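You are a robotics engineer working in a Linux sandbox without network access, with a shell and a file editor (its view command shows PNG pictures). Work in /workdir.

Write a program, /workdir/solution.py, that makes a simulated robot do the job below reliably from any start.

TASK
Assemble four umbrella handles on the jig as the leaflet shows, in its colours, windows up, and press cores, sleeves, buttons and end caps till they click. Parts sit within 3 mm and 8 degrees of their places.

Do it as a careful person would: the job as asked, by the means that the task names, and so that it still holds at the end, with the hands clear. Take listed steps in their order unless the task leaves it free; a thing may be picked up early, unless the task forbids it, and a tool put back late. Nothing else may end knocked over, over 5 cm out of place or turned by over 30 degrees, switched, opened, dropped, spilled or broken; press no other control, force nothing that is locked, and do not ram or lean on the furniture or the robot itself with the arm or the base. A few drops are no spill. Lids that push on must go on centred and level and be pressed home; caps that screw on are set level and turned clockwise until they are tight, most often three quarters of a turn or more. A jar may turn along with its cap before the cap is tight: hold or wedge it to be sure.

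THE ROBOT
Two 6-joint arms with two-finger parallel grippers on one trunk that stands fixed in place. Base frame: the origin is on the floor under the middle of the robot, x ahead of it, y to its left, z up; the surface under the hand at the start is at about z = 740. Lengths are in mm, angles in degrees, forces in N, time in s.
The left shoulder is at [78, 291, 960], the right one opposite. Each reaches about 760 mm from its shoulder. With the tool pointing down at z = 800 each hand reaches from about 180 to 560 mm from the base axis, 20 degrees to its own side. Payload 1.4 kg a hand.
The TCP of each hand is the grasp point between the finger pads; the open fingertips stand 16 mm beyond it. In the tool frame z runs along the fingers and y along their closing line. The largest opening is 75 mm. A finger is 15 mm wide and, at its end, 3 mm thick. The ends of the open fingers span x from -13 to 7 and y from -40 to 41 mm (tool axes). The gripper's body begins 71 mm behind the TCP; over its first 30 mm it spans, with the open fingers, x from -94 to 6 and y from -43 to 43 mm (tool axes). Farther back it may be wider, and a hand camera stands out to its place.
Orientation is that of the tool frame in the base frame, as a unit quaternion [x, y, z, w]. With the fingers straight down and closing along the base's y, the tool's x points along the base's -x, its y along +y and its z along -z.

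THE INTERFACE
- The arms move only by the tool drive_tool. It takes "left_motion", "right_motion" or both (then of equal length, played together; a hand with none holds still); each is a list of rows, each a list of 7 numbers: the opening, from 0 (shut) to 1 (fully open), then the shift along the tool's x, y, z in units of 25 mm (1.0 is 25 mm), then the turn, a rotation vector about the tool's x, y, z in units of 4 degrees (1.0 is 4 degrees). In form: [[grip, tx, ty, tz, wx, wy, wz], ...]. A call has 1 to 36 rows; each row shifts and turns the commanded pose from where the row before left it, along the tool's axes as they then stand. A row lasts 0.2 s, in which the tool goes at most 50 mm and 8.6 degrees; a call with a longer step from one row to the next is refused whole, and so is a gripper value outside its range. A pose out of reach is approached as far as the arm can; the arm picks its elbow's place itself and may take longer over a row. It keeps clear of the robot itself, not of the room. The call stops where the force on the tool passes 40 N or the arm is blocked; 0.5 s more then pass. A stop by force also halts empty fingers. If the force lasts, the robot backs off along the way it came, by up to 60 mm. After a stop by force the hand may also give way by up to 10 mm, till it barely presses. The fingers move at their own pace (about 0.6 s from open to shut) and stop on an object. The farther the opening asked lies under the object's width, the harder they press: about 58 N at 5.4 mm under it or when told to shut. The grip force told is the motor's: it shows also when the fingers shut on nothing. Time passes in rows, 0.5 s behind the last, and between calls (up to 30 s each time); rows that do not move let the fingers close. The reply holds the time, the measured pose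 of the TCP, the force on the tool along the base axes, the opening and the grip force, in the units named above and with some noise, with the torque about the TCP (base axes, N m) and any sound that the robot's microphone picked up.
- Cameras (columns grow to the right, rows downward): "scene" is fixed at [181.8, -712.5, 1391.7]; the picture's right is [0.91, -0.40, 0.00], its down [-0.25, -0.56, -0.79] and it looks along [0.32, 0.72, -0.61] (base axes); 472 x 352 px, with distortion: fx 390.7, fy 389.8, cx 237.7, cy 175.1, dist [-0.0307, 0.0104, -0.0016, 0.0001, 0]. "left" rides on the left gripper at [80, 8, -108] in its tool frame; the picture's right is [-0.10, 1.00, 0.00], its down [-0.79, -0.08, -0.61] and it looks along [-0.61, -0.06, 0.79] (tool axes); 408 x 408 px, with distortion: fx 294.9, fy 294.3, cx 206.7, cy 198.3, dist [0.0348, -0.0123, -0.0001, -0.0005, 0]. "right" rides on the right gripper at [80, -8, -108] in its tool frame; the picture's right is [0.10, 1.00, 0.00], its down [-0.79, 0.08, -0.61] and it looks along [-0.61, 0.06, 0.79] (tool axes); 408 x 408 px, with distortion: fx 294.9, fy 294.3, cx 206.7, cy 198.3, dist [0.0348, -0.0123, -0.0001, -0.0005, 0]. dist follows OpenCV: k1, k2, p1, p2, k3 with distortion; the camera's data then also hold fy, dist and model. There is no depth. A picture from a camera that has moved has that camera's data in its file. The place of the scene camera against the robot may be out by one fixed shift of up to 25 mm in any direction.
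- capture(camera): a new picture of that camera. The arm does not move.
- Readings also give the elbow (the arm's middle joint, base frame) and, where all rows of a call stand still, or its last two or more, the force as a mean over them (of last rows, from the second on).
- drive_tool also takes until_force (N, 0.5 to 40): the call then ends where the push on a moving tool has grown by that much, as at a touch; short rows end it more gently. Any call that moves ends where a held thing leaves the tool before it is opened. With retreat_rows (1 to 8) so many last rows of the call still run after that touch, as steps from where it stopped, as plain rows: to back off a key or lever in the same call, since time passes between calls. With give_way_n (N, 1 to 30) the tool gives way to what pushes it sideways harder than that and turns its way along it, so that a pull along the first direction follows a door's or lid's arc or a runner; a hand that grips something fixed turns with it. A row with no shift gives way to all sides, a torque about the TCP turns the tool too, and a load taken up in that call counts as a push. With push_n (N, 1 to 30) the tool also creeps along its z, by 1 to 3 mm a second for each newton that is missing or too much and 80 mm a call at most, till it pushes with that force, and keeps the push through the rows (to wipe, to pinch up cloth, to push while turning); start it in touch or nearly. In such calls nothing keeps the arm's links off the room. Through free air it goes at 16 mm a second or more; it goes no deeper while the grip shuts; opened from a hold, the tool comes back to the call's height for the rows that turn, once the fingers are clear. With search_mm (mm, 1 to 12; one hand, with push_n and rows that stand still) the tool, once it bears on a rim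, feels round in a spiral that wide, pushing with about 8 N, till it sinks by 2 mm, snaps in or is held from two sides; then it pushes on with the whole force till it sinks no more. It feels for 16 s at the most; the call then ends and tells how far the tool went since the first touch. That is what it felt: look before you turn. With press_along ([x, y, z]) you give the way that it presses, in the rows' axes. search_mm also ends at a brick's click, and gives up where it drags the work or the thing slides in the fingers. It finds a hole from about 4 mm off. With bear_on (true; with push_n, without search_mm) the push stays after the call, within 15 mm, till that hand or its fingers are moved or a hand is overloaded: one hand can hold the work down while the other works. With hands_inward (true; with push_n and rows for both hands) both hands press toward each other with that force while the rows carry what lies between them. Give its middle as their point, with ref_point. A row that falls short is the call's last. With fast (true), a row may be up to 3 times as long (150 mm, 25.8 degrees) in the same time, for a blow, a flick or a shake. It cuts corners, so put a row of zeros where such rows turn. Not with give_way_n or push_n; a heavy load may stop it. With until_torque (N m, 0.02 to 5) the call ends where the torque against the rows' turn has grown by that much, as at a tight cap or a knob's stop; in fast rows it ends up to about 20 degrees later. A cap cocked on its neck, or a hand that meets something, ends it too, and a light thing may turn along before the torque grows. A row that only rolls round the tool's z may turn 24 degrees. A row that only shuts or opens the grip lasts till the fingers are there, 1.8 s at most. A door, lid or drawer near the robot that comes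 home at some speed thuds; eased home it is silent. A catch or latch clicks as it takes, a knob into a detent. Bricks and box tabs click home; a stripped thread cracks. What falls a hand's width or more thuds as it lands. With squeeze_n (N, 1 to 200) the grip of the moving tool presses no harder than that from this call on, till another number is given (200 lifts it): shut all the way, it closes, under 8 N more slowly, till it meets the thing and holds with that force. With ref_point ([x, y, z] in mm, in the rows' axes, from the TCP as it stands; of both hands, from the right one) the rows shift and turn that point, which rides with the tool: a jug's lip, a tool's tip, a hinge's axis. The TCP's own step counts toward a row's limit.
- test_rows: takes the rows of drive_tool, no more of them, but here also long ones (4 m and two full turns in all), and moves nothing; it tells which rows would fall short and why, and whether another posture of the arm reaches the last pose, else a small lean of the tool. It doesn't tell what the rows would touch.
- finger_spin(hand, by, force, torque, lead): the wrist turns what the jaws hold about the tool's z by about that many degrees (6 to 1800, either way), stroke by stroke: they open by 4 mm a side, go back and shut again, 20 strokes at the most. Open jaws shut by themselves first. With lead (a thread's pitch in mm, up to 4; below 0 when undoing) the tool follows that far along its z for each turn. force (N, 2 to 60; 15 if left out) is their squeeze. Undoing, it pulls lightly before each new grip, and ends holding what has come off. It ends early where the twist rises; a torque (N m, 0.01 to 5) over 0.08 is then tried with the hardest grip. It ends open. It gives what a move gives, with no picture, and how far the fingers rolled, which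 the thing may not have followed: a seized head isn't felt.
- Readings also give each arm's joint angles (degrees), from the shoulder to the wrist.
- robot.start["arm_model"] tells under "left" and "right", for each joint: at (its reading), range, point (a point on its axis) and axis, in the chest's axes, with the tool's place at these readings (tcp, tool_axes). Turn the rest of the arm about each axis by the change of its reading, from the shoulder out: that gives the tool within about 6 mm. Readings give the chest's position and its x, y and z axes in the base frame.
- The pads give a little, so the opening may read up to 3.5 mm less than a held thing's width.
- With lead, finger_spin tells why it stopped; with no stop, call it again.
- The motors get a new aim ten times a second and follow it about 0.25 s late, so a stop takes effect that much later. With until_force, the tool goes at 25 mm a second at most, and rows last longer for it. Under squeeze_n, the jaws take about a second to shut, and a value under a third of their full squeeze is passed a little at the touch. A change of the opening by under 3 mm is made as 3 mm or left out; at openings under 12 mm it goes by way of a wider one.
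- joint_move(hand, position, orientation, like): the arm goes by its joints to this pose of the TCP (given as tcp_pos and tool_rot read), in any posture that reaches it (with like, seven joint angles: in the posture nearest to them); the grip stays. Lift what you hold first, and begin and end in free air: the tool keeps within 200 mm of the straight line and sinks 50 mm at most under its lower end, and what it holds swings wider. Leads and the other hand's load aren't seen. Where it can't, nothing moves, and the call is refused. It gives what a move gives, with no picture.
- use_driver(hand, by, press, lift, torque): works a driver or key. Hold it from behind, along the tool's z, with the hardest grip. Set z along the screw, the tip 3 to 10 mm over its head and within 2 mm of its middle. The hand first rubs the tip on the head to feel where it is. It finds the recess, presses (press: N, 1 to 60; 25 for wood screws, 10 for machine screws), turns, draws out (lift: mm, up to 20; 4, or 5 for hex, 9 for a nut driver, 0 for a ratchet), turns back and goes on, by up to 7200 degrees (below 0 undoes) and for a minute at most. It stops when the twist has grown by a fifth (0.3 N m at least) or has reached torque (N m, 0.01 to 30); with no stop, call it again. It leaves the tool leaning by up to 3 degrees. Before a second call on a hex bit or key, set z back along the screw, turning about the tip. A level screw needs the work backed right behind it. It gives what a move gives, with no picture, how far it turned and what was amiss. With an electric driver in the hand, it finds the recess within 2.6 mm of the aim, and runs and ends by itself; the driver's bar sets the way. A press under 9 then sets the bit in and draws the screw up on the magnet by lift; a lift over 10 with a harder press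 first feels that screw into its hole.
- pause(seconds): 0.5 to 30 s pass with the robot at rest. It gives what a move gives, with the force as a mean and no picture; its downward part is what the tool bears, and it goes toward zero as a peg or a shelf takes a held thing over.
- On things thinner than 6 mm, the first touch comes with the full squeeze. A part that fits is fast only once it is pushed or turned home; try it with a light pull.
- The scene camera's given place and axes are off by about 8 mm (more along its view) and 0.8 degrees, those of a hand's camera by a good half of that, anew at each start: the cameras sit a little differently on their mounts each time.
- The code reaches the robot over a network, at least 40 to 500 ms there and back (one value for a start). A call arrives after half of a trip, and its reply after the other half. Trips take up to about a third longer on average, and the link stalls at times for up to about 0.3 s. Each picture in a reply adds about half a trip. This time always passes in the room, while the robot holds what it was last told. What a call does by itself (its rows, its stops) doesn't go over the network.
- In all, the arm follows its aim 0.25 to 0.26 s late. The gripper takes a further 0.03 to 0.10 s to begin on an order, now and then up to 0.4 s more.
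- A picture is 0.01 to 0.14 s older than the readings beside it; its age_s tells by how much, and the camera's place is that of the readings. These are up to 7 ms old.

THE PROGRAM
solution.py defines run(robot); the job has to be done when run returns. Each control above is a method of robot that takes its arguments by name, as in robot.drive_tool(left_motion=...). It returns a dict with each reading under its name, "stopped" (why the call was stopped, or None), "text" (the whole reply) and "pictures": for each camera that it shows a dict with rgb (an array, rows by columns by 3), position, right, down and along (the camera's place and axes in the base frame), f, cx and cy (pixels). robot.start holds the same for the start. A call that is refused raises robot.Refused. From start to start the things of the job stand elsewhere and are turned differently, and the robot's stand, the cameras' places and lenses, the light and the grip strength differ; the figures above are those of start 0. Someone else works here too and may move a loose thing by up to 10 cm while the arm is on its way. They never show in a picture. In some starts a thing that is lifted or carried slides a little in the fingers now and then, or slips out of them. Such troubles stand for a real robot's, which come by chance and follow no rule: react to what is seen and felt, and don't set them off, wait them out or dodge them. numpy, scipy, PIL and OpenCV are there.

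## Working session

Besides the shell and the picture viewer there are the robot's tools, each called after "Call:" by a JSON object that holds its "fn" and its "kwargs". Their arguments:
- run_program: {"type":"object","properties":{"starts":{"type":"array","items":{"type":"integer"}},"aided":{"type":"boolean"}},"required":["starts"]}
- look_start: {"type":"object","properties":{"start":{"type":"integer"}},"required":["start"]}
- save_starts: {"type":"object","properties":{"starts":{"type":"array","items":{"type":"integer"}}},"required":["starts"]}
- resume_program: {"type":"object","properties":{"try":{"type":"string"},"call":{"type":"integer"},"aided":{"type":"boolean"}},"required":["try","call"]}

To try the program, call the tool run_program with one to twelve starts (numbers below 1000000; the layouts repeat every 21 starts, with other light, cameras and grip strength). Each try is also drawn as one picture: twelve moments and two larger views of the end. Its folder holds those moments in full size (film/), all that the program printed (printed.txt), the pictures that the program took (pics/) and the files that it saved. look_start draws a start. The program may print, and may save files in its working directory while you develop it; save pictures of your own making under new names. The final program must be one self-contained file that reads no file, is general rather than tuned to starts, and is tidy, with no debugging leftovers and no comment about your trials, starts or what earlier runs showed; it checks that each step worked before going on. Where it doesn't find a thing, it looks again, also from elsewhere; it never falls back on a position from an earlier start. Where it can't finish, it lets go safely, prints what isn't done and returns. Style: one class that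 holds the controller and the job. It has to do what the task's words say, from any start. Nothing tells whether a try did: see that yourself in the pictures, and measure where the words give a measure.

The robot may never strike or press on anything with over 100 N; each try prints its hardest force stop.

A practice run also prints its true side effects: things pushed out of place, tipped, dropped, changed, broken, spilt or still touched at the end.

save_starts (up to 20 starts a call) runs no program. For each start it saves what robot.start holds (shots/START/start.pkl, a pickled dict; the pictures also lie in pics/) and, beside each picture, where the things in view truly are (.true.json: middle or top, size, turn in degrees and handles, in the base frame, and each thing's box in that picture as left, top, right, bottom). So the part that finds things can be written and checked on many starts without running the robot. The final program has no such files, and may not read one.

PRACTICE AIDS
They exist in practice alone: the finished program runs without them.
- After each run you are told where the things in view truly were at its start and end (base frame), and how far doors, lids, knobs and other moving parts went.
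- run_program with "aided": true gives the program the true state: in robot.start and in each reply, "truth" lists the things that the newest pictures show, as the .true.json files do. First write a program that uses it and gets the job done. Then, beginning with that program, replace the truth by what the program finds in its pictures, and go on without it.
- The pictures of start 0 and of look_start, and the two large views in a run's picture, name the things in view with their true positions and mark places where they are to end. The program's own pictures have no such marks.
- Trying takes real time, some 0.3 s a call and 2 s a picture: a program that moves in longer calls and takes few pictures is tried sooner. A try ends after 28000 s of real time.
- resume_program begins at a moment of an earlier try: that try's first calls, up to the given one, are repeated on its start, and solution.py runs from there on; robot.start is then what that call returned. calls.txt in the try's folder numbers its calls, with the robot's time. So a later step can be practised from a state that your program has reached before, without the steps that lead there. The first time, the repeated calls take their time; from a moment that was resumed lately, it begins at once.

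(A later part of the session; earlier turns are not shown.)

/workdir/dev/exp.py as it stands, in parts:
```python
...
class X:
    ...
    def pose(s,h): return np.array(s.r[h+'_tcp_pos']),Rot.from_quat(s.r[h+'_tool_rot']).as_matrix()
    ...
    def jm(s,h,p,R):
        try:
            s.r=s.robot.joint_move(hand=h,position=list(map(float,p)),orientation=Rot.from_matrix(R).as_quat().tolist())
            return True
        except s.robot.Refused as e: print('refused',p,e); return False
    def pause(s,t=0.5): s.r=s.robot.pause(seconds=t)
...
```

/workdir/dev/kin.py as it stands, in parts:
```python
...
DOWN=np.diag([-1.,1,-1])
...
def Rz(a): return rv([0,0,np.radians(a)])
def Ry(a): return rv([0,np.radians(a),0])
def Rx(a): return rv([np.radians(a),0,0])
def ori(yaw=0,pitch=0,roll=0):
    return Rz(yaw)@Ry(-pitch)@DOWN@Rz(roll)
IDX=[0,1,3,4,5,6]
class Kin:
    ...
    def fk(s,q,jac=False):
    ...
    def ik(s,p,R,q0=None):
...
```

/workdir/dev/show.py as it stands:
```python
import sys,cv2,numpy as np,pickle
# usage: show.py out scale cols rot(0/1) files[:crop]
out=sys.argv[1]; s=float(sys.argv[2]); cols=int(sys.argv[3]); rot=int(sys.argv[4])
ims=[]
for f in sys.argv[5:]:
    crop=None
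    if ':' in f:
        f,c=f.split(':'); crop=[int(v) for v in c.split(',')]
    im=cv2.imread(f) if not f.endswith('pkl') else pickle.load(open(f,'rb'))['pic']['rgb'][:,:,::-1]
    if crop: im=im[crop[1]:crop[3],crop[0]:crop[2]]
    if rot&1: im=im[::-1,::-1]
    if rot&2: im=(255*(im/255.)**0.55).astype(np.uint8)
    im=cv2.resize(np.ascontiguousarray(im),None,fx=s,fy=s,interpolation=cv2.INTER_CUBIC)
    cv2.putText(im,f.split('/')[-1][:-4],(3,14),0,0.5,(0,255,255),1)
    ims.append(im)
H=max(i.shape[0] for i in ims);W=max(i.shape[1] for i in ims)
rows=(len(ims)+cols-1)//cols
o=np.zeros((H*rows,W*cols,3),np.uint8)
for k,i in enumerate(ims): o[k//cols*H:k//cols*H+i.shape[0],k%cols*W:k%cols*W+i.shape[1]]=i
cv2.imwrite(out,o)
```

View /workdir/tmp/a.png

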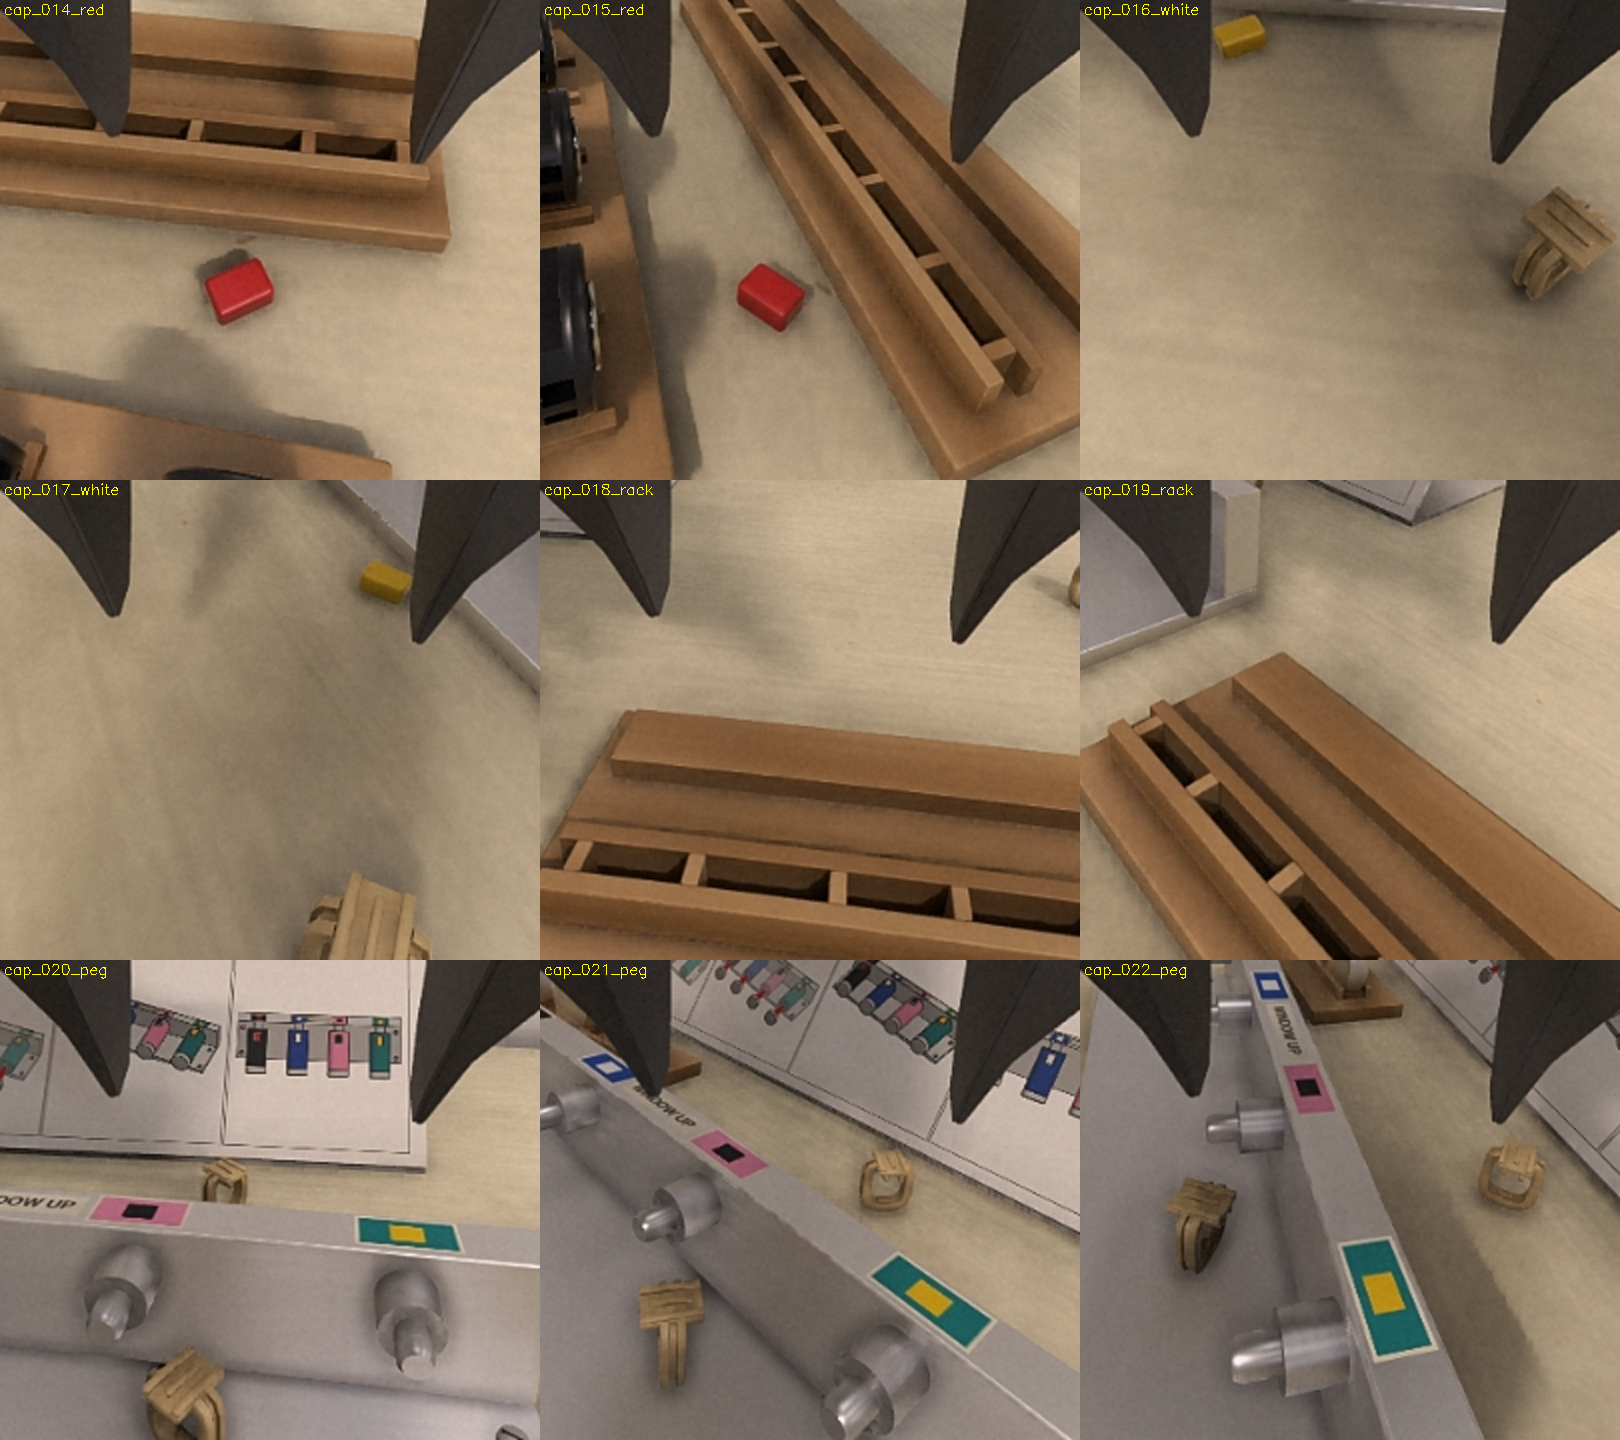

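View /workdir/tmp/b.png

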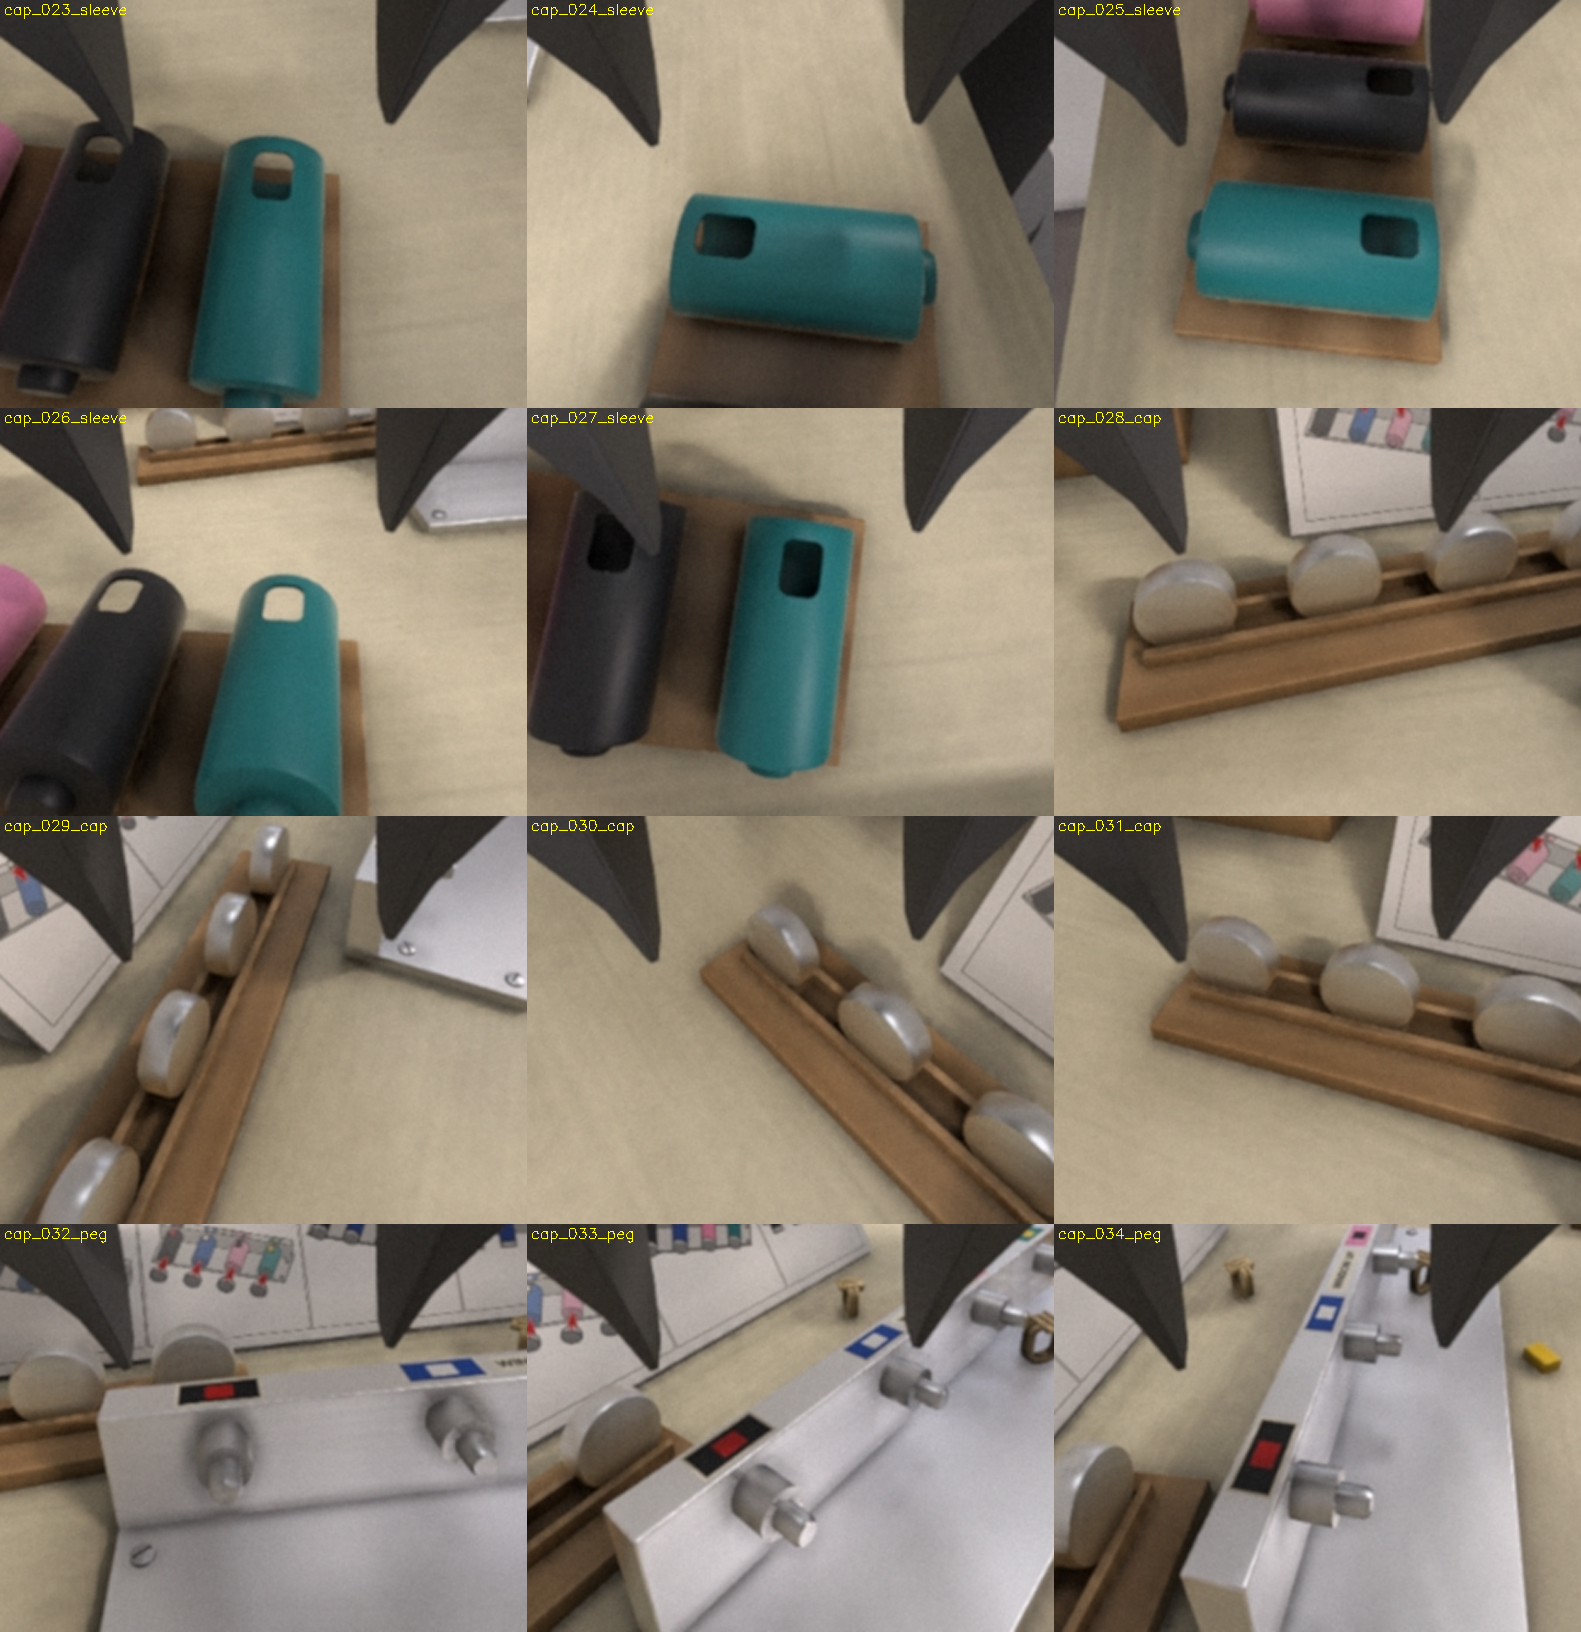

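```bash
cd /workdir
cat >> dev/exp.py <<'E'
def row(g,P,Q):
    d=P[1].T@(Q[0]-P[0])/25; w=np.degrees(Rot.from_matrix(P[1].T@Q[1]).as_rotvec())/4
    return [float(g),*map(float,d),*map(float,w)]
E
cat > solution.py <<'E'
import sys; sys.path.insert(0,'/workdir/dev')
from exp import *
def run(robot):
    x=X(robot); h='right'; k=x.k[h]; log=[]
    P=(np.array([430.,-150,860]),ori(0,10))
    x.jm(h,*P); x.pause(1); q0=k.ik(*P,x.q(h))[0]; P=k.fk(q0)
    print(q0,x.q(h))
    for j in range(6):
        for a in [0.5,1,1.5,2,3,4,5,4.5,4,3.5,3,2.5,2,1,0,-1,-2,-3,-4,-5,-4,-3,-2,-1,0]:
            q=q0.copy(); q[j]+=a; Q=k.fk(q)
            x.r=robot.drive_tool(right_motion=[row(1,P,Q)]); P=Q
            a1=x.q(h); t1=x.r['time_s']; p1=x.pose(h)[0]
            x.pause(0.5)
            log.append((j,a,q,a1,x.q(h),p1,x.pose(h)[0],P[0],x.r[h+'_force'],x.r[h+'_wrist_torque']))
    pickle.dump(log,open('log.pkl','wb'))
E
```

```text
(no output)
```

Call:
{"fn": "run_program", "kwargs": {"starts": [0]}}

```text
start 0: the program ran to its end; ended at 282 s after 302 calls; force stops 0; side effects: none; picture: runs/007_start0/film.png
truly, at the start (base frame, mm): beige catch middle [616.0, 19.0, 753.0], turned 52.0 degrees; beige catch middle [355.0, -44.0, 753.0], turned -135.0 degrees; beige catch middle [635.0, -330.0, 753.0], turned -26.0 degrees; beige catch middle [497.0, 8.0, 761.0], turned 150.0 degrees; sprung core middle [351.0, -144.0, 767.0], turned 177.0 degrees; sprung core middle [348.0, -206.0, 767.0], turned 177.0 degrees; sprung core middle [345.0, -268.0, 767.0], turned 177.0 degrees; sprung core middle [341.0, -330.0, 767.0], turned 177.0 degrees; black grip sleeve middle [336.0, 396.0, 770.0], turned 167.0 degrees; blue grip sleeve middle [363.0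, 517.0, 770.0], turned 167.0 degrees; pink grip sleeve middle [349.0, 456.0, 770.0], turned 167.0 degrees; teal grip sleeve middle [322.0, 335.0, 770.0], turned 167.0 degrees; red button middle [415.0, -322.0, 744.0], turned -58.0 degrees; white button middle [357.0, -4.0, 744.0], turned 171.0 degrees; black button middle [412.0, -166.0, 744.0], turned 124.0 degrees; yellow button middle [431.0, 58.0, 744.0], turned -56.0 degrees
truly, at the end (base frame, mm): beige catch middle [616.0, 19.0, 753.0], turned 52.0 degrees; beige catch middle [355.0, -44.0, 753.0], turned -135.0 degrees; beige catch middle [635.0, -330.0, 753.0], turned -26.0 degrees; beige catch middle [497.0, 8.0, 761.0], turned 150.0 degrees; sprung core middle [351.0, -144.0, 767.0], turned 177.0 degrees; sprung core middle [348.0, -206.0, 767.0], turned 177.0 degrees; sprung core middle [345.0, -268.0, 767.0], turned 177.0 degrees; sprung core middle [341.0, -330.0, 767.0], turned 177.0 degrees; black grip sleeve middle [336.0, 396.0, 770.0], turned 167.0 degrees; blue grip sleeve middle [363.0, 517.0, 770.0], turned 167.0 degrees; pink grip sleeve middle [349.0, 456.0, 770.0], turned 167.0 degrees; teal grip sleeve middle [322.0, 335.0, 770.0], turned 167.0 degrees; red button middle [415.0, -322.0, 744.0], turned -58.0 degrees; white button middle [357.0, -4.0, 744.0], turned 171.0 degrees; black button middle [412.0, -166.0, 744.0], turned 124.0 degrees; yellow button middle [431.0, 58.0, 744.0], turned -56.0 degrees
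[21.3 32.3 89.6 48.7 93.6 21. ] [21.1 32.3 89.  49.6 92.9 21.7]
```

```bash
cd /workdir; cat > tmp/t.py <<'E'
import pickle,numpy as np,sys
sys.path.insert(0,'dev'); from kin import *
np.set_printoptions(precision=3,suppress=True,linewidth=250)
L=pickle.load(open('runs/007_start0/log.pkl','rb'))
k=Kin(pickle.load(open('shots/0/start.pkl','rb'))['arm_model']['right'])
D=[];T=[]
for e in L:
    p,R,J,_=k.fk(e[4],True); J=J.copy(); J[:3]/=1000
    T.append(J.T@np.r_[e[8],e[9]]); D.append(np.radians(e[2]-e[4]))
D=np.array(D);T=np.array(T)
for j in range(6):
    A=np.c_[D[:,j],np.ones(len(D))]; c=np.linalg.lstsq(A,T[:,j],rcond=None)[0]
    print(j,c,np.std(T[:,j]-A@c),np.std(T[:,j]))
print(k.pt,k.ax)
E
python3 tmp/t.py; ls -la --time-style=full-iso runs/007_start0 runs/006_start0 | grep -v cap_0
```

```text
0 [-40.698   0.053] 0.21079714010723355 0.2521444843246683
1 [-10.258  -0.18 ] 0.5056447548924812 0.5198207842878998
2 [-104.895    0.427] 0.5792953641814811 0.9155732542064651
3 [8.333 0.192] 0.6350087492383671 0.6384240890538775
4 [-6.124  0.046] 0.10860701735446905 0.11422854867299322
5 [-6.897 -0.021] 0.05881109830402765 0.06854729980859978
[[  60.  -300.   919.1]
 [  76.6 -288.9  960. ]
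 [ 152.3 -238.2 1207.8]
 [ 361.8  -98.  1217.2]
 [ 394.2  -76.3 1143. ]
 [ 360.9  -98.1 1107.9]] [[ 0.     0.     1.   ]
 [-0.556  0.831  0.   ]
 [-0.556  0.831  0.   ]
 [-0.556  0.831  0.   ]
 [-0.831 -0.556  0.007]
 [-0.013  0.007 -1.   ]]
runs/006_start0:
total 19152
drwxr-xr-x 4 agent agent    4096 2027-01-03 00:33:52.696675749 +0000 .
drwxr-xr-x 8 agent agent    4096 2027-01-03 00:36:12.340669478 +0000 ..
-rw-r--r-- 1 agent agent    3521 1970-01-01 00:00:00.000000000 +0000 calls.txt
drwxr-xr-x 2 agent agent    4096 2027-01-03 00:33:52.684675750 +0000 film
-rw-r--r-- 1 agent agent 1294345 1970-01-01 00:00:00.000000000 +0000 film.png
drwxr-xr-x 2 agent agent    4096 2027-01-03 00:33:43.676666633 +0000 pics
-rw-r--r-- 1 agent agent     403 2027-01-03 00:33:26.128676943 +0000 printed.txt
-rw-r--r-- 1 agent agent    1592 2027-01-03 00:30:52.866749401 +0000 solution.py

runs/007_start0:
total 1296
drwxr-xr-x 4 agent agent    4096 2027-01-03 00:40:57.468656673 +0000 .
drwxr-xr-x 8 agent agent    4096 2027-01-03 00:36:12.340669478 +0000 ..
-rw-r--r-- 1 agent agent    5966 1970-01-01 00:00:00.000000000 +0000 calls.txt
drwxr-xr-x 2 agent agent    4096 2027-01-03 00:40:57.452656674 +0000 film
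-rw-r--r-- 1 agent agent 1218911 1970-01-01 00:00:00.000000000 +0000 film.png
-rw-r--r-- 1 agent agent   70253 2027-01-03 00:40:45.584657207 +0000 log.pkl
drwxr-xr-x 2 agent agent    4096 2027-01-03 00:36:12.634333368 +0000 pics
-rw-r--r-- 1 agent agent      64 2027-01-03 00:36:15.620669331 +0000 printed.txt
-rw-r--r-- 1 agent agent     698 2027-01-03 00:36:12.344669478 +0000 solution.py
```

```bash
cd /workdir
python3 - <<'E'
import pickle
for s in range(20):
    d=pickle.load(open(f'shots/{s}/start.pkl','rb')); p=d['pictures']
    print(s,d['chest position'],d['arm_model']['left']['point'][0],d['arm_model']['right']['point'][0],p['left']['f'],p['right']['f'],p['right']['cx'],p['right']['cy'],p['right']['rgb'].shape,p['right']['dist'][:2],p['scene']['position'],d['left_tcp_pos'],d['right_tcp_pos'])
E
cat > dev/exp.py <<'E'
import numpy as np, os, sys, time, pickle
from kin import *
np.set_printoptions(precision=1,suppress=True,linewidth=200)
def row(g,P,Q):
    d=P[1].T@(Q[0]-P[0])/25; w=np.degrees(Rot.from_matrix(P[1].T@Q[1]).as_rotvec())/4
    return [float(g),*map(float,d),*map(float,w)]
class X:
    def __init__(s,robot):
        s.robot=robot; s.r=robot.start
        m=robot.start.get('arm_model') or pickle.load(open('/workdir/shots/0/start.pkl','rb'))['arm_model']
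        s.k={h:Kin(m[h]) for h in('left','right')}
        s.n=0; s.c={h:s.q(h) for h in s.k}; s.g={h:s.r[h+'_finger_gap']/75 for h in s.k}; s.model=m
    def pose(s,h): return np.array(s.r[h+'_tcp_pos']),Rot.from_quat(s.r[h+'_tool_rot']).as_matrix()
    def q(s,h): return np.array(s.r[h+'_joint angles'])[IDX]
    def rows(s,h,qs,g=None):
        k=s.k[h]; out=[]; g=s.g[h]=min(1,s.g[h] if g is None else g); c=s.c[h]; P=k.fk(c)
        for q in qs:
            n=1
            while True:
                Ps=[k.fk(c+(q-c)*(i+1)/n) for i in range(n)]
                rs=[row(g,A,B) for A,B in zip([P]+Ps[:-1],Ps)]
                if max(max(np.linalg.norm(r[1:4]),np.linalg.norm(r[4:])) for r in rs)<1.95: break
                n+=1
            out+=rs; c=np.array(q); P=Ps[-1]
        s.c[h]=c
        return out
    def go(s,qs,g={},**kw):
        R={h:s.rows(h,v,g.get(h)) for h,v in qs.items()}; n=max(map(len,R.values()))
        for h in R: R[h]+=[[s.g[h],0,0,0,0,0,0]]*(n-len(R[h]))
        for i in range(0,n,36):
            s.r=s.robot.drive_tool(**{h+'_motion':v[i:i+36] for h,v in R.items()},**kw)
            if s.r['stopped']: print('STOP',s.r['stopped'])
    def pause(s,t=0.5): s.r=s.robot.pause(seconds=t)
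    def cap(s,c,name=None):
        r=s.robot.capture(camera=c); p=r['pictures'][c]
        d=dict(pic=p,r={k:v for k,v in s.r.items() if k not in('pictures','text')},truth=r.get('truth'),cam=c,c=dict(s.c),model=s.model)
        pickle.dump(d,open('cap_%03d_%s.pkl'%(s.n,name or c),'wb')); s.n+=1
        return p
E
cat > solution.py <<'E'
import sys; sys.path.insert(0,'/workdir/dev')
from exp import *
def run(robot):
    x=X(robot); t0=time.time(); print(t0)
    rng=np.random.default_rng(1)
    park={h:x.k[h].ik(np.array([300,s*380,930.]),ori(0,0))[0] for h,s in(('left',1),('right',-1))}
    x.go({h:[park[h]] for h in park})
    for h,sg in(('right',-1),('left',1)):
        k=x.k[h]
        q=k.ik(np.array([380,85+sg*30,830.]),ori(0,0))[0]
        for g in(1,.8,.6,.4,.2,0):
            x.go({h:[q]*3},{h:g}); x.cap(h,h+'_fing')
        x.g[h]=1; n=0
        while n<22:
            p=np.array([rng.uniform(400,520),rng.uniform(-60,230),rng.uniform(850,920)]); R=Rz(rng.uniform(-40,40)-sg*20)@Ry(-rng.uniform(-15,25))@Rx(rng.uniform(-15,15))@DOWN
            q,e=k.ik(p,R)
            d=R.T@(np.array([510,85,780])-p)-[80,0,-108]
            if e>.5 or abs(d[1])/d[2]>.35 or not -.5<d[0]/d[2]<-.15: continue
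            x.go({h:[q,q,q]}); x.cap(h,h+'_jig'); n+=1
        if h=='right':
          q0=k.ik(np.array([470,30,870.]),ori(25,15))[0]
          for j in range(6):
            for a,b in((-3,0),(3,0)):
                q=q0.copy(); q[j]+=a*1.3; x.go({h:[q,q,q0,q0,q0,q0]}); x.cap(h,h+'_back')
        x.go({h:[park[h]]})
    print(time.time()-t0,x.r['time_s'])
E
```

```text
0 [-0.1, -0.1, 960.0] [60.0, 300.0, -40.9] [60.0, -300.0, -40.9] 294.9 294.9 206.7 198.3 (408, 408, 3) [ 0.0348 -0.0123] [ 181.8 -712.5 1391.7] [288.9, 165.0, 976.4] [315.3, -97.8, 977.5]
1 [0.2, -0.1, 960.0] [60.0, 300.0, -40.9] [60.0, -300.0, -40.9] 294.9 294.9 206.7 198.3 (408, 408, 3) [ 0.0348 -0.0123] [ 215.5 -654.1 1396.2] [327.4, 221.4, 976.8] [269.1, -35.8, 977.4]
2 [0.1, -0.1, 960.1] [60.0, 300.0, -40.9] [60.0, -300.0, -40.9] 294.9 294.9 206.7 198.3 (408, 408, 3) [ 0.0348 -0.0123] [  56.7  278.5 2161.4] [349.2, 274.6, 977.5] [300.9, -392.6, 974.7]
3 [0.0, -0.1, 959.9] [60.0, 300.0, -40.9] [60.0, -300.0, -40.9] 294.9 294.9 206.7 198.3 (408, 408, 3) [ 0.0348 -0.0123] [ 137.  -872.2 1171.3] [301.7, 140.2, 975.8] [291.9, -158.4, 1029.6]
4 [0.1, -0.0, 960.2] [60.0, 300.0, -40.9] [60.0, -300.0, -40.9] 294.9 294.9 206.7 198.3 (408, 408, 3) [ 0.0348 -0.0123] [  131.8 -1028.2  1554.9] [302.0, 137.7, 977.3] [292.0, -160.7, 976.4]
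5 [-0.0, 0.0, 960.1] [60.0, 300.0, -40.9] [60.0, -300.0, -40.9] 294.9 294.9 206.7 198.3 (408, 408, 3) [ 0.0348 -0.0123] [ 132.1 -776.4 1507.2] [288.9, 422.1, 974.1] [311.0, -242.8, 1013.9]
6 [-0.0, -0.1, 960.0] [60.0, 300.0, -40.9] [60.0, -300.0, -40.9] 294.9 294.9 206.7 198.3 (408, 408, 3) [ 0.0348 -0.0123] [  32.1    4.8 1453.7] [297.0, 151.3, 976.2] [310.2, -115.2, 977.5]
7 [-0.1, -0.2, 960.1] [60.0, 300.0, -40.9] [60.0, -300.0, -40.9] 294.9 294.9 206.7 198.3 (408, 408, 3) [ 0.0348 -0.0123] [ -72.6 -665.2 1234.4] [335.9, 211.6, 976.6] [267.8, -49.3, 977.4]
8 [0.2, 0.0, 959.9] [60.0, 300.0, -40.9] [60.0, -300.0, -40.9] 294.9 294.9 206.7 198.3 (408, 408, 3) [ 0.0348 -0.0123] [  70.5  351.6 2071.9] [291.8, 162.2, 976.0] [301.3, -137.8, 976.4]
9 [-0.1, -0.2, 959.9] [60.0, 300.0, -40.9] [60.0, -300.0, -40.9] 294.9 294.9 206.7 198.3 (408, 408, 3) [ 0.0348 -0.0123] [ 292.4 -894.2 1083.7] [314.7, 108.3, 977.6] [306.0, -129.0, 976.8]
10 [0.1, -0.0, 960.0] [60.0, 300.0, -40.9] [60.0, -300.0, -40.9] 294.9 294.9 206.7 198.3 (408, 408, 3) [ 0.0348 -0.0123] [ 329.2 -877.4 1213.4] [294.4, 156.8, 1023.6] [262.4, -75.6, 1021.6]
11 [-0.1, -0.0, 959.9] [60.0, 300.0, -40.9] [60.0, -300.0, -40.9] 294.9 294.9 206.7 198.3 (408, 408, 3) [ 0.0348 -0.0123] [  90.3 -818.2 1109.4] [253.6, 473.2, 1021.0] [271.5, -449.8, 1006.7]
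12 [0.0, 0.1, 960.1] [60.0, 300.0, -40.9] [60.0, -300.0, -40.9] 294.9 294.9 206.7 198.3 (408, 408, 3) [ 0.0348 -0.0123] [ 197.7 -919.5 1137.6] [302.2, 137.0, 1009.5] [290.8, -161.8, 976.3]
13 [-0.0, 0.1, 959.8] [60.0, 300.0, -40.9] [60.0, -300.0, -40.9] 294.9 294.9 206.7 198.3 (408, 408, 3) [ 0.0348 -0.0123] [  31.8    3.3 1453.5] [249.4, 106.7, 1031.4] [317.6, -99.1, 978.1]
14 [0.3, 0.1, 960.0] [60.0, 300.0, -40.9] [60.0, -300.0, -40.9] 294.9 294.9 206.7 198.3 (408, 408, 3) [ 0.0348 -0.0123] [ -38.  -758.6 1261.9] [252.6, 98.1, 1017.6] [300.9, -140.1, 976.3]
15 [-0.1, 0.0, 959.9] [60.0, 300.0, -40.9] [60.0, -300.0, -40.9] 294.9 294.9 206.7 198.3 (408, 408, 3) [ 0.0348 -0.0123] [-126.1 -712.9 1174.6] [336.6, 206.5, 976.7] [309.5, -123.1, 976.8]
16 [0.1, 0.0, 959.9] [60.0, 300.0, -40.9] [60.0, -300.0, -40.9] 294.9 294.9 206.7 198.3 (408, 408, 3) [ 0.0348 -0.0123] [  35.  -840.7 1166.2] [314.8, 107.9, 977.2] [299.4, -141.8, 976.6]
17 [0.0, -0.0, 960.1] [60.0, 300.0, -40.9] [60.0, -300.0, -40.9] 294.9 294.9 206.7 198.3 (408, 408, 3) [ 0.0348 -0.0123] [ 208.9 -891.9 1134.2] [290.7, 162.7, 1021.9] [316.6, -97.4, 977.3]
18 [0.0, -0.0, 959.9] [60.0, 300.0, -40.9] [60.0, -300.0, -40.9] 294.9 294.9 206.7 198.3 (408, 408, 3) [ 0.0348 -0.0123] [  58.6 -865.1 1172.9] [297.2, 152.3, 976.7] [261.3, -78.0, 976.6]
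19 [0.0, -0.1, 960.0] [60.0, 300.0, -40.9] [60.0, -300.0, -40.9] 294.9 294.9 206.7 198.3 (408, 408, 3) [ 0.0348 -0.0123] [ 224.8   43.  1881.5] [311.1, 245.9, 976.1] [266.3, -57.3, 976.6]
```

Call:
{"fn": "run_program", "kwargs": {"starts": [0,21,42]}}

```text
start 0: the program ran to its end; ended at 149 s after 139 calls; force stops 0; side effects: none; picture: runs/008_start0/film.png
truly, at the start (base frame, mm): beige catch middle [616.0, 19.0, 753.0], turned 52.0 degrees; beige catch middle [355.0, -44.0, 753.0], turned -135.0 degrees; beige catch middle [635.0, -330.0, 753.0], turned -26.0 degrees; beige catch middle [497.0, 8.0, 761.0], turned 150.0 degrees; sprung core middle [351.0, -144.0, 767.0], turned 177.0 degrees; sprung core middle [348.0, -206.0, 767.0], turned 177.0 degrees; sprung core middle [345.0, -268.0, 767.0], turned 177.0 degrees; sprung core middle [341.0, -330.0, 767.0], turned 177.0 degrees; black grip sleeve middle [336.0, 396.0, 770.0], turned 167.0 degrees; blue grip sleeve middle [363.0, 517.0, 770.0], turned 167.0 degrees; pink grip sleeve middle [349.0, 456.0, 770.0], turned 167.0 degrees; teal grip sleeve middle [322.0, 335.0, 770.0], turned 167.0 degrees; red button middle [415.0, -322.0, 744.0], turned -58.0 degrees; white button middle [357.0, -4.0, 744.0], turned 171.0 degrees; black button middle [412.0, -166.0, 744.0], turned 124.0 degrees; yellow button middle [431.0, 58.0, 744.0], turned -56.0 degrees
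truly, at the end (base frame, mm): beige catch middle [616.0, 19.0, 753.0], turned 52.0 degrees; beige catch middle [355.0, -44.0, 753.0], turned -135.0 degrees; beige catch middle [635.0, -330.0, 753.0], turned -26.0 degrees; beige catch middle [497.0, 8.0, 761.0], turned 150.0 degrees; sprung core middle [351.0, -144.0, 767.0], turned 177.0 degrees; sprung core middle [348.0, -206.0, 767.0], turned 177.0 degrees; sprung core middle [345.0, -268.0, 767.0], turned 177.0 degrees; sprung core middle [341.0, -330.0, 767.0], turned 177.0 degrees; teal grip sleeve middle [322.0, 335.0, 770.0], turned 167.0 degrees; red button middle [415.0, -322.0, 744.0], turned -58.0 degrees; white button middle [357.0, -4.0, 744.0], turned 171.0 degrees; black button middle [412.0, -166.0, 744.0], turned 124.0 degrees; yellow button middle [431.0, 58.0, 744.0], turned -56.0 degrees; end cap middle [591.0, 263.0, 770.0], turned -142.0 degrees; end cap middle [579.0, 387.0, 770.0], turned -142.0 degrees; end cap middle [585.0, 325.0, 770.0], turned -142.0 degrees
1798937004.5423694
179.0092465877533 148.9

start 21: the program ran to its end; ended at 185 s after 139 calls; force stops 0; side effects: none; picture: runs/008_start21/film.png
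truly, at the start (base frame, mm): beige catch middle [616.0, 19.0, 753.0], turned 52.0 degrees; beige catch middle [355.0, -44.0, 753.0], turned -135.0 degrees; beige catch middle [635.0, -330.0, 753.0], turned -26.0 degrees; beige catch middle [497.0, 8.0, 761.0], turned 150.0 degrees; sprung core middle [351.0, -144.0, 767.0], turned 177.0 degrees; sprung core middle [348.0, -206.0, 767.0], turned 177.0 degrees; sprung core middle [345.0, -268.0, 767.0], turned 177.0 degrees; sprung core middle [341.0, -330.0, 767.0], turned 177.0 degrees; black grip sleeve middle [336.0, 396.0, 770.0], turned 167.0 degrees; blue grip sleeve middle [363.0, 517.0, 770.0], turned 167.0 degrees; pink grip sleeve middle [349.0, 456.0, 770.0], turned 167.0 degrees; teal grip sleeve middle [322.0, 335.0, 770.0], turned 167.0 degrees; red button middle [415.0, -322.0, 744.0], turned -58.0 degrees; white button middle [357.0, -4.0, 744.0], turned 171.0 degrees; black button middle [412.0, -166.0, 744.0], turned 124.0 degrees; yellow button middle [431.0, 58.0, 744.0], turned -56.0 degrees
truly, at the end (base frame, mm): beige catch middle [616.0, 19.0, 753.0], turned 52.0 degrees; beige catch middle [355.0, -44.0, 753.0], turned -135.0 degrees; beige catch middle [635.0, -330.0, 753.0], turned -26.0 degrees; beige catch middle [497.0, 8.0, 761.0], turned 150.0 degrees; sprung core middle [351.0, -144.0, 767.0], turned 177.0 degrees; sprung core middle [348.0, -206.0, 767.0], turned 177.0 degrees; sprung core middle [345.0, -268.0, 767.0], turned 177.0 degrees; sprung core middle [341.0, -330.0, 767.0], turned 177.0 degrees; black grip sleeve middle [336.0, 396.0, 770.0], turned 167.0 degrees; blue grip sleeve middle [363.0, 517.0, 770.0], turned 167.0 degrees; pink grip sleeve middle [349.0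, 456.0, 770.0], turned 167.0 degrees; red button middle [415.0, -322.0, 744.0], turned -58.0 degrees; white button middle [357.0, -4.0, 744.0], turned 171.0 degrees; black button middle [412.0, -166.0, 744.0], turned 124.0 degrees; yellow button middle [431.0, 58.0, 744.0], turned -56.0 degrees; end cap middle [591.0, 263.0, 770.0], turned -142.0 degrees
1798937004.776462
209.71789288520813 184.7

start 42: the program ran to its end; ended at 184 s after 139 calls; force stops 0; side effects: none; picture: runs/008_start42/film.png
truly, at the start (base frame, mm): beige catch middle [616.0, 19.0, 753.0], turned 52.0 degrees; beige catch middle [355.0, -44.0, 753.0], turned -135.0 degrees; beige catch middle [635.0, -330.0, 753.0], turned -26.0 degrees; beige catch middle [497.0, 8.0, 761.0], turned 150.0 degrees; sprung core middle [351.0, -144.0, 767.0], turned 177.0 degrees; sprung core middle [348.0, -206.0, 767.0], turned 177.0 degrees; sprung core middle [345.0, -268.0, 767.0], turned 177.0 degrees; sprung core middle [341.0, -330.0, 767.0], turned 177.0 degrees; black grip sleeve middle [336.0, 396.0, 770.0], turned 167.0 degrees; blue grip sleeve middle [363.0, 517.0, 770.0], turned 167.0 degrees; pink grip sleeve middle [349.0, 456.0, 770.0], turned 167.0 degrees; teal grip sleeve middle [322.0, 335.0, 770.0], turned 167.0 degrees; red button middle [415.0, -322.0, 744.0], turned -58.0 degrees; white button middle [357.0, -4.0, 744.0], turned 171.0 degrees; black button middle [412.0, -166.0, 744.0], turned 124.0 degrees; yellow button middle [431.0, 58.0, 744.0], turned -56.0 degrees
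truly, at the end (base frame, mm): beige catch middle [616.0, 19.0, 753.0], turned 52.0 degrees; beige catch middle [355.0, -44.0, 753.0], turned -135.0 degrees; beige catch middle [635.0, -330.0, 753.0], turned -26.0 degrees; beige catch middle [497.0, 8.0, 761.0], turned 150.0 degrees; sprung core middle [351.0, -144.0, 767.0], turned 177.0 degrees; sprung core middle [348.0, -206.0, 767.0], turned 177.0 degrees; sprung core middle [345.0, -268.0, 767.0], turned 177.0 degrees; sprung core middle [341.0, -330.0, 767.0], turned 177.0 degrees; black grip sleeve middle [336.0, 396.0, 770.0], turned 167.0 degrees; blue grip sleeve middle [363.0, 517.0, 770.0], turned 167.0 degrees; pink grip sleeve middle [349.0, 456.0, 770.0], turned 167.0 degrees; teal grip sleeve middle [322.0, 335.0, 770.0], turned 167.0 degrees; red button middle [415.0, -322.0, 744.0], turned -58.0 degrees; black button middle [412.0, -166.0, 744.0], turned 124.0 degrees; yellow button middle [431.0, 58.0, 744.0], turned -56.0 degrees; end cap middle [591.0, 263.0, 770.0], turned -142.0 degrees
1798937003.193708
206.73125433921814 183.5
```

```bash
cd /workdir
python3 dev/show.py tmp/a.png 1 4 1 runs/008_start0/cap_00{0,3,5,6,7,8}* runs/008_start21/cap_00{0,5,9}* runs/008_start42/cap_0{45,50,51}*
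```

```text
(no output)
```

View /workdir/tmp/a.png

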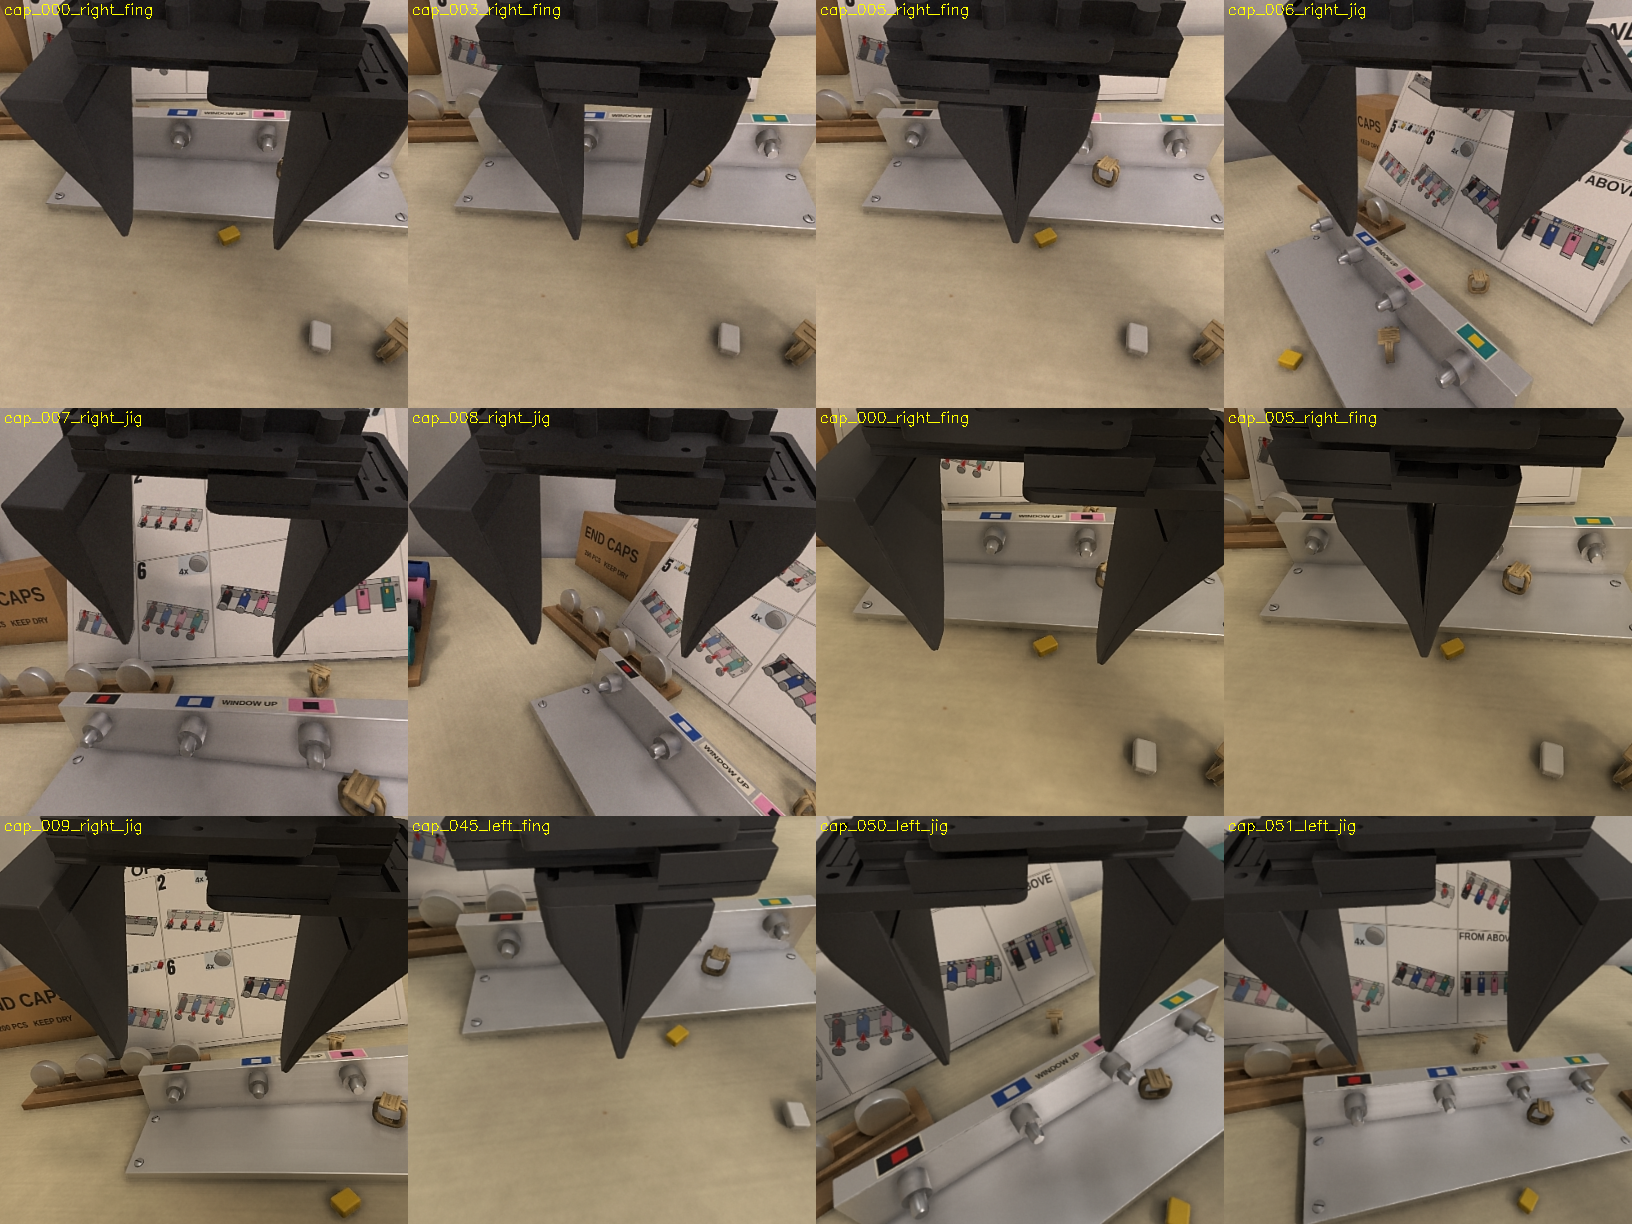

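Call:
{"fn": "save_starts", "kwargs": {"starts": [21,22,23,24,25,42,43,44,66,88,110,132,1003,2004,30005,400006,777,5151,90909,123456]}}

```text
shots/21: start.pkl, pics/000_scene.true.json, pics/000_right.true.json, pics/000_left.true.json
shots/22: start.pkl, pics/000_scene.true.json, pics/000_right.true.json, pics/000_left.true.json
shots/23: start.pkl, pics/000_scene.true.json, pics/000_right.true.json, pics/000_left.true.json
shots/24: start.pkl, pics/000_scene.true.json, pics/000_right.true.json, pics/000_left.true.json
shots/25: start.pkl, pics/000_scene.true.json, pics/000_right.true.json, pics/000_left.true.json
shots/42: start.pkl, pics/000_scene.true.json, pics/000_right.true.json, pics/000_left.true.json
shots/43: start.pkl, pics/000_scene.true.json, pics/000_right.true.json, pics/000_left.true.json
shots/44: start.pkl, pics/000_scene.true.json, pics/000_right.true.json, pics/000_left.true.json
shots/66: start.pkl, pics/000_scene.true.json, pics/000_right.true.json, pics/000_left.true.json
shots/88: start.pkl, pics/000_scene.true.json, pics/000_right.true.json, pics/000_left.true.json
shots/110: start.pkl, pics/000_scene.true.json, pics/000_right.true.json, pics/000_left.true.json
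shots/132: start.pkl, pics/000_scene.true.json, pics/000_right.true.json, pics/000_left.true.json
shots/1003: start.pkl, pics/000_scene.true.json, pics/000_right.true.json, pics/000_left.true.json
shots/2004: start.pkl, pics/000_scene.true.json, pics/000_right.true.json, pics/000_left.true.json
shots/30005: start.pkl, pics/000_scene.true.json, pics/000_right.true.json, pics/000_left.true.json
shots/400006: start.pkl, pics/000_scene.true.json, pics/000_right.true.json, pics/000_left.true.json
shots/777: start.pkl, pics/000_scene.true.json, pics/000_right.true.json, pics/000_left.true.json
shots/5151: start.pkl, pics/000_scene.true.json, pics/000_right.true.json, pics/000_left.true.json
shots/90909: start.pkl, pics/000_scene.true.json, pics/000_right.true.json, pics/000_left.true.json
shots/123456: start.pkl, pics/000_scene.true.json, pics/000_right.true.json, pics/000_left.true.json
```

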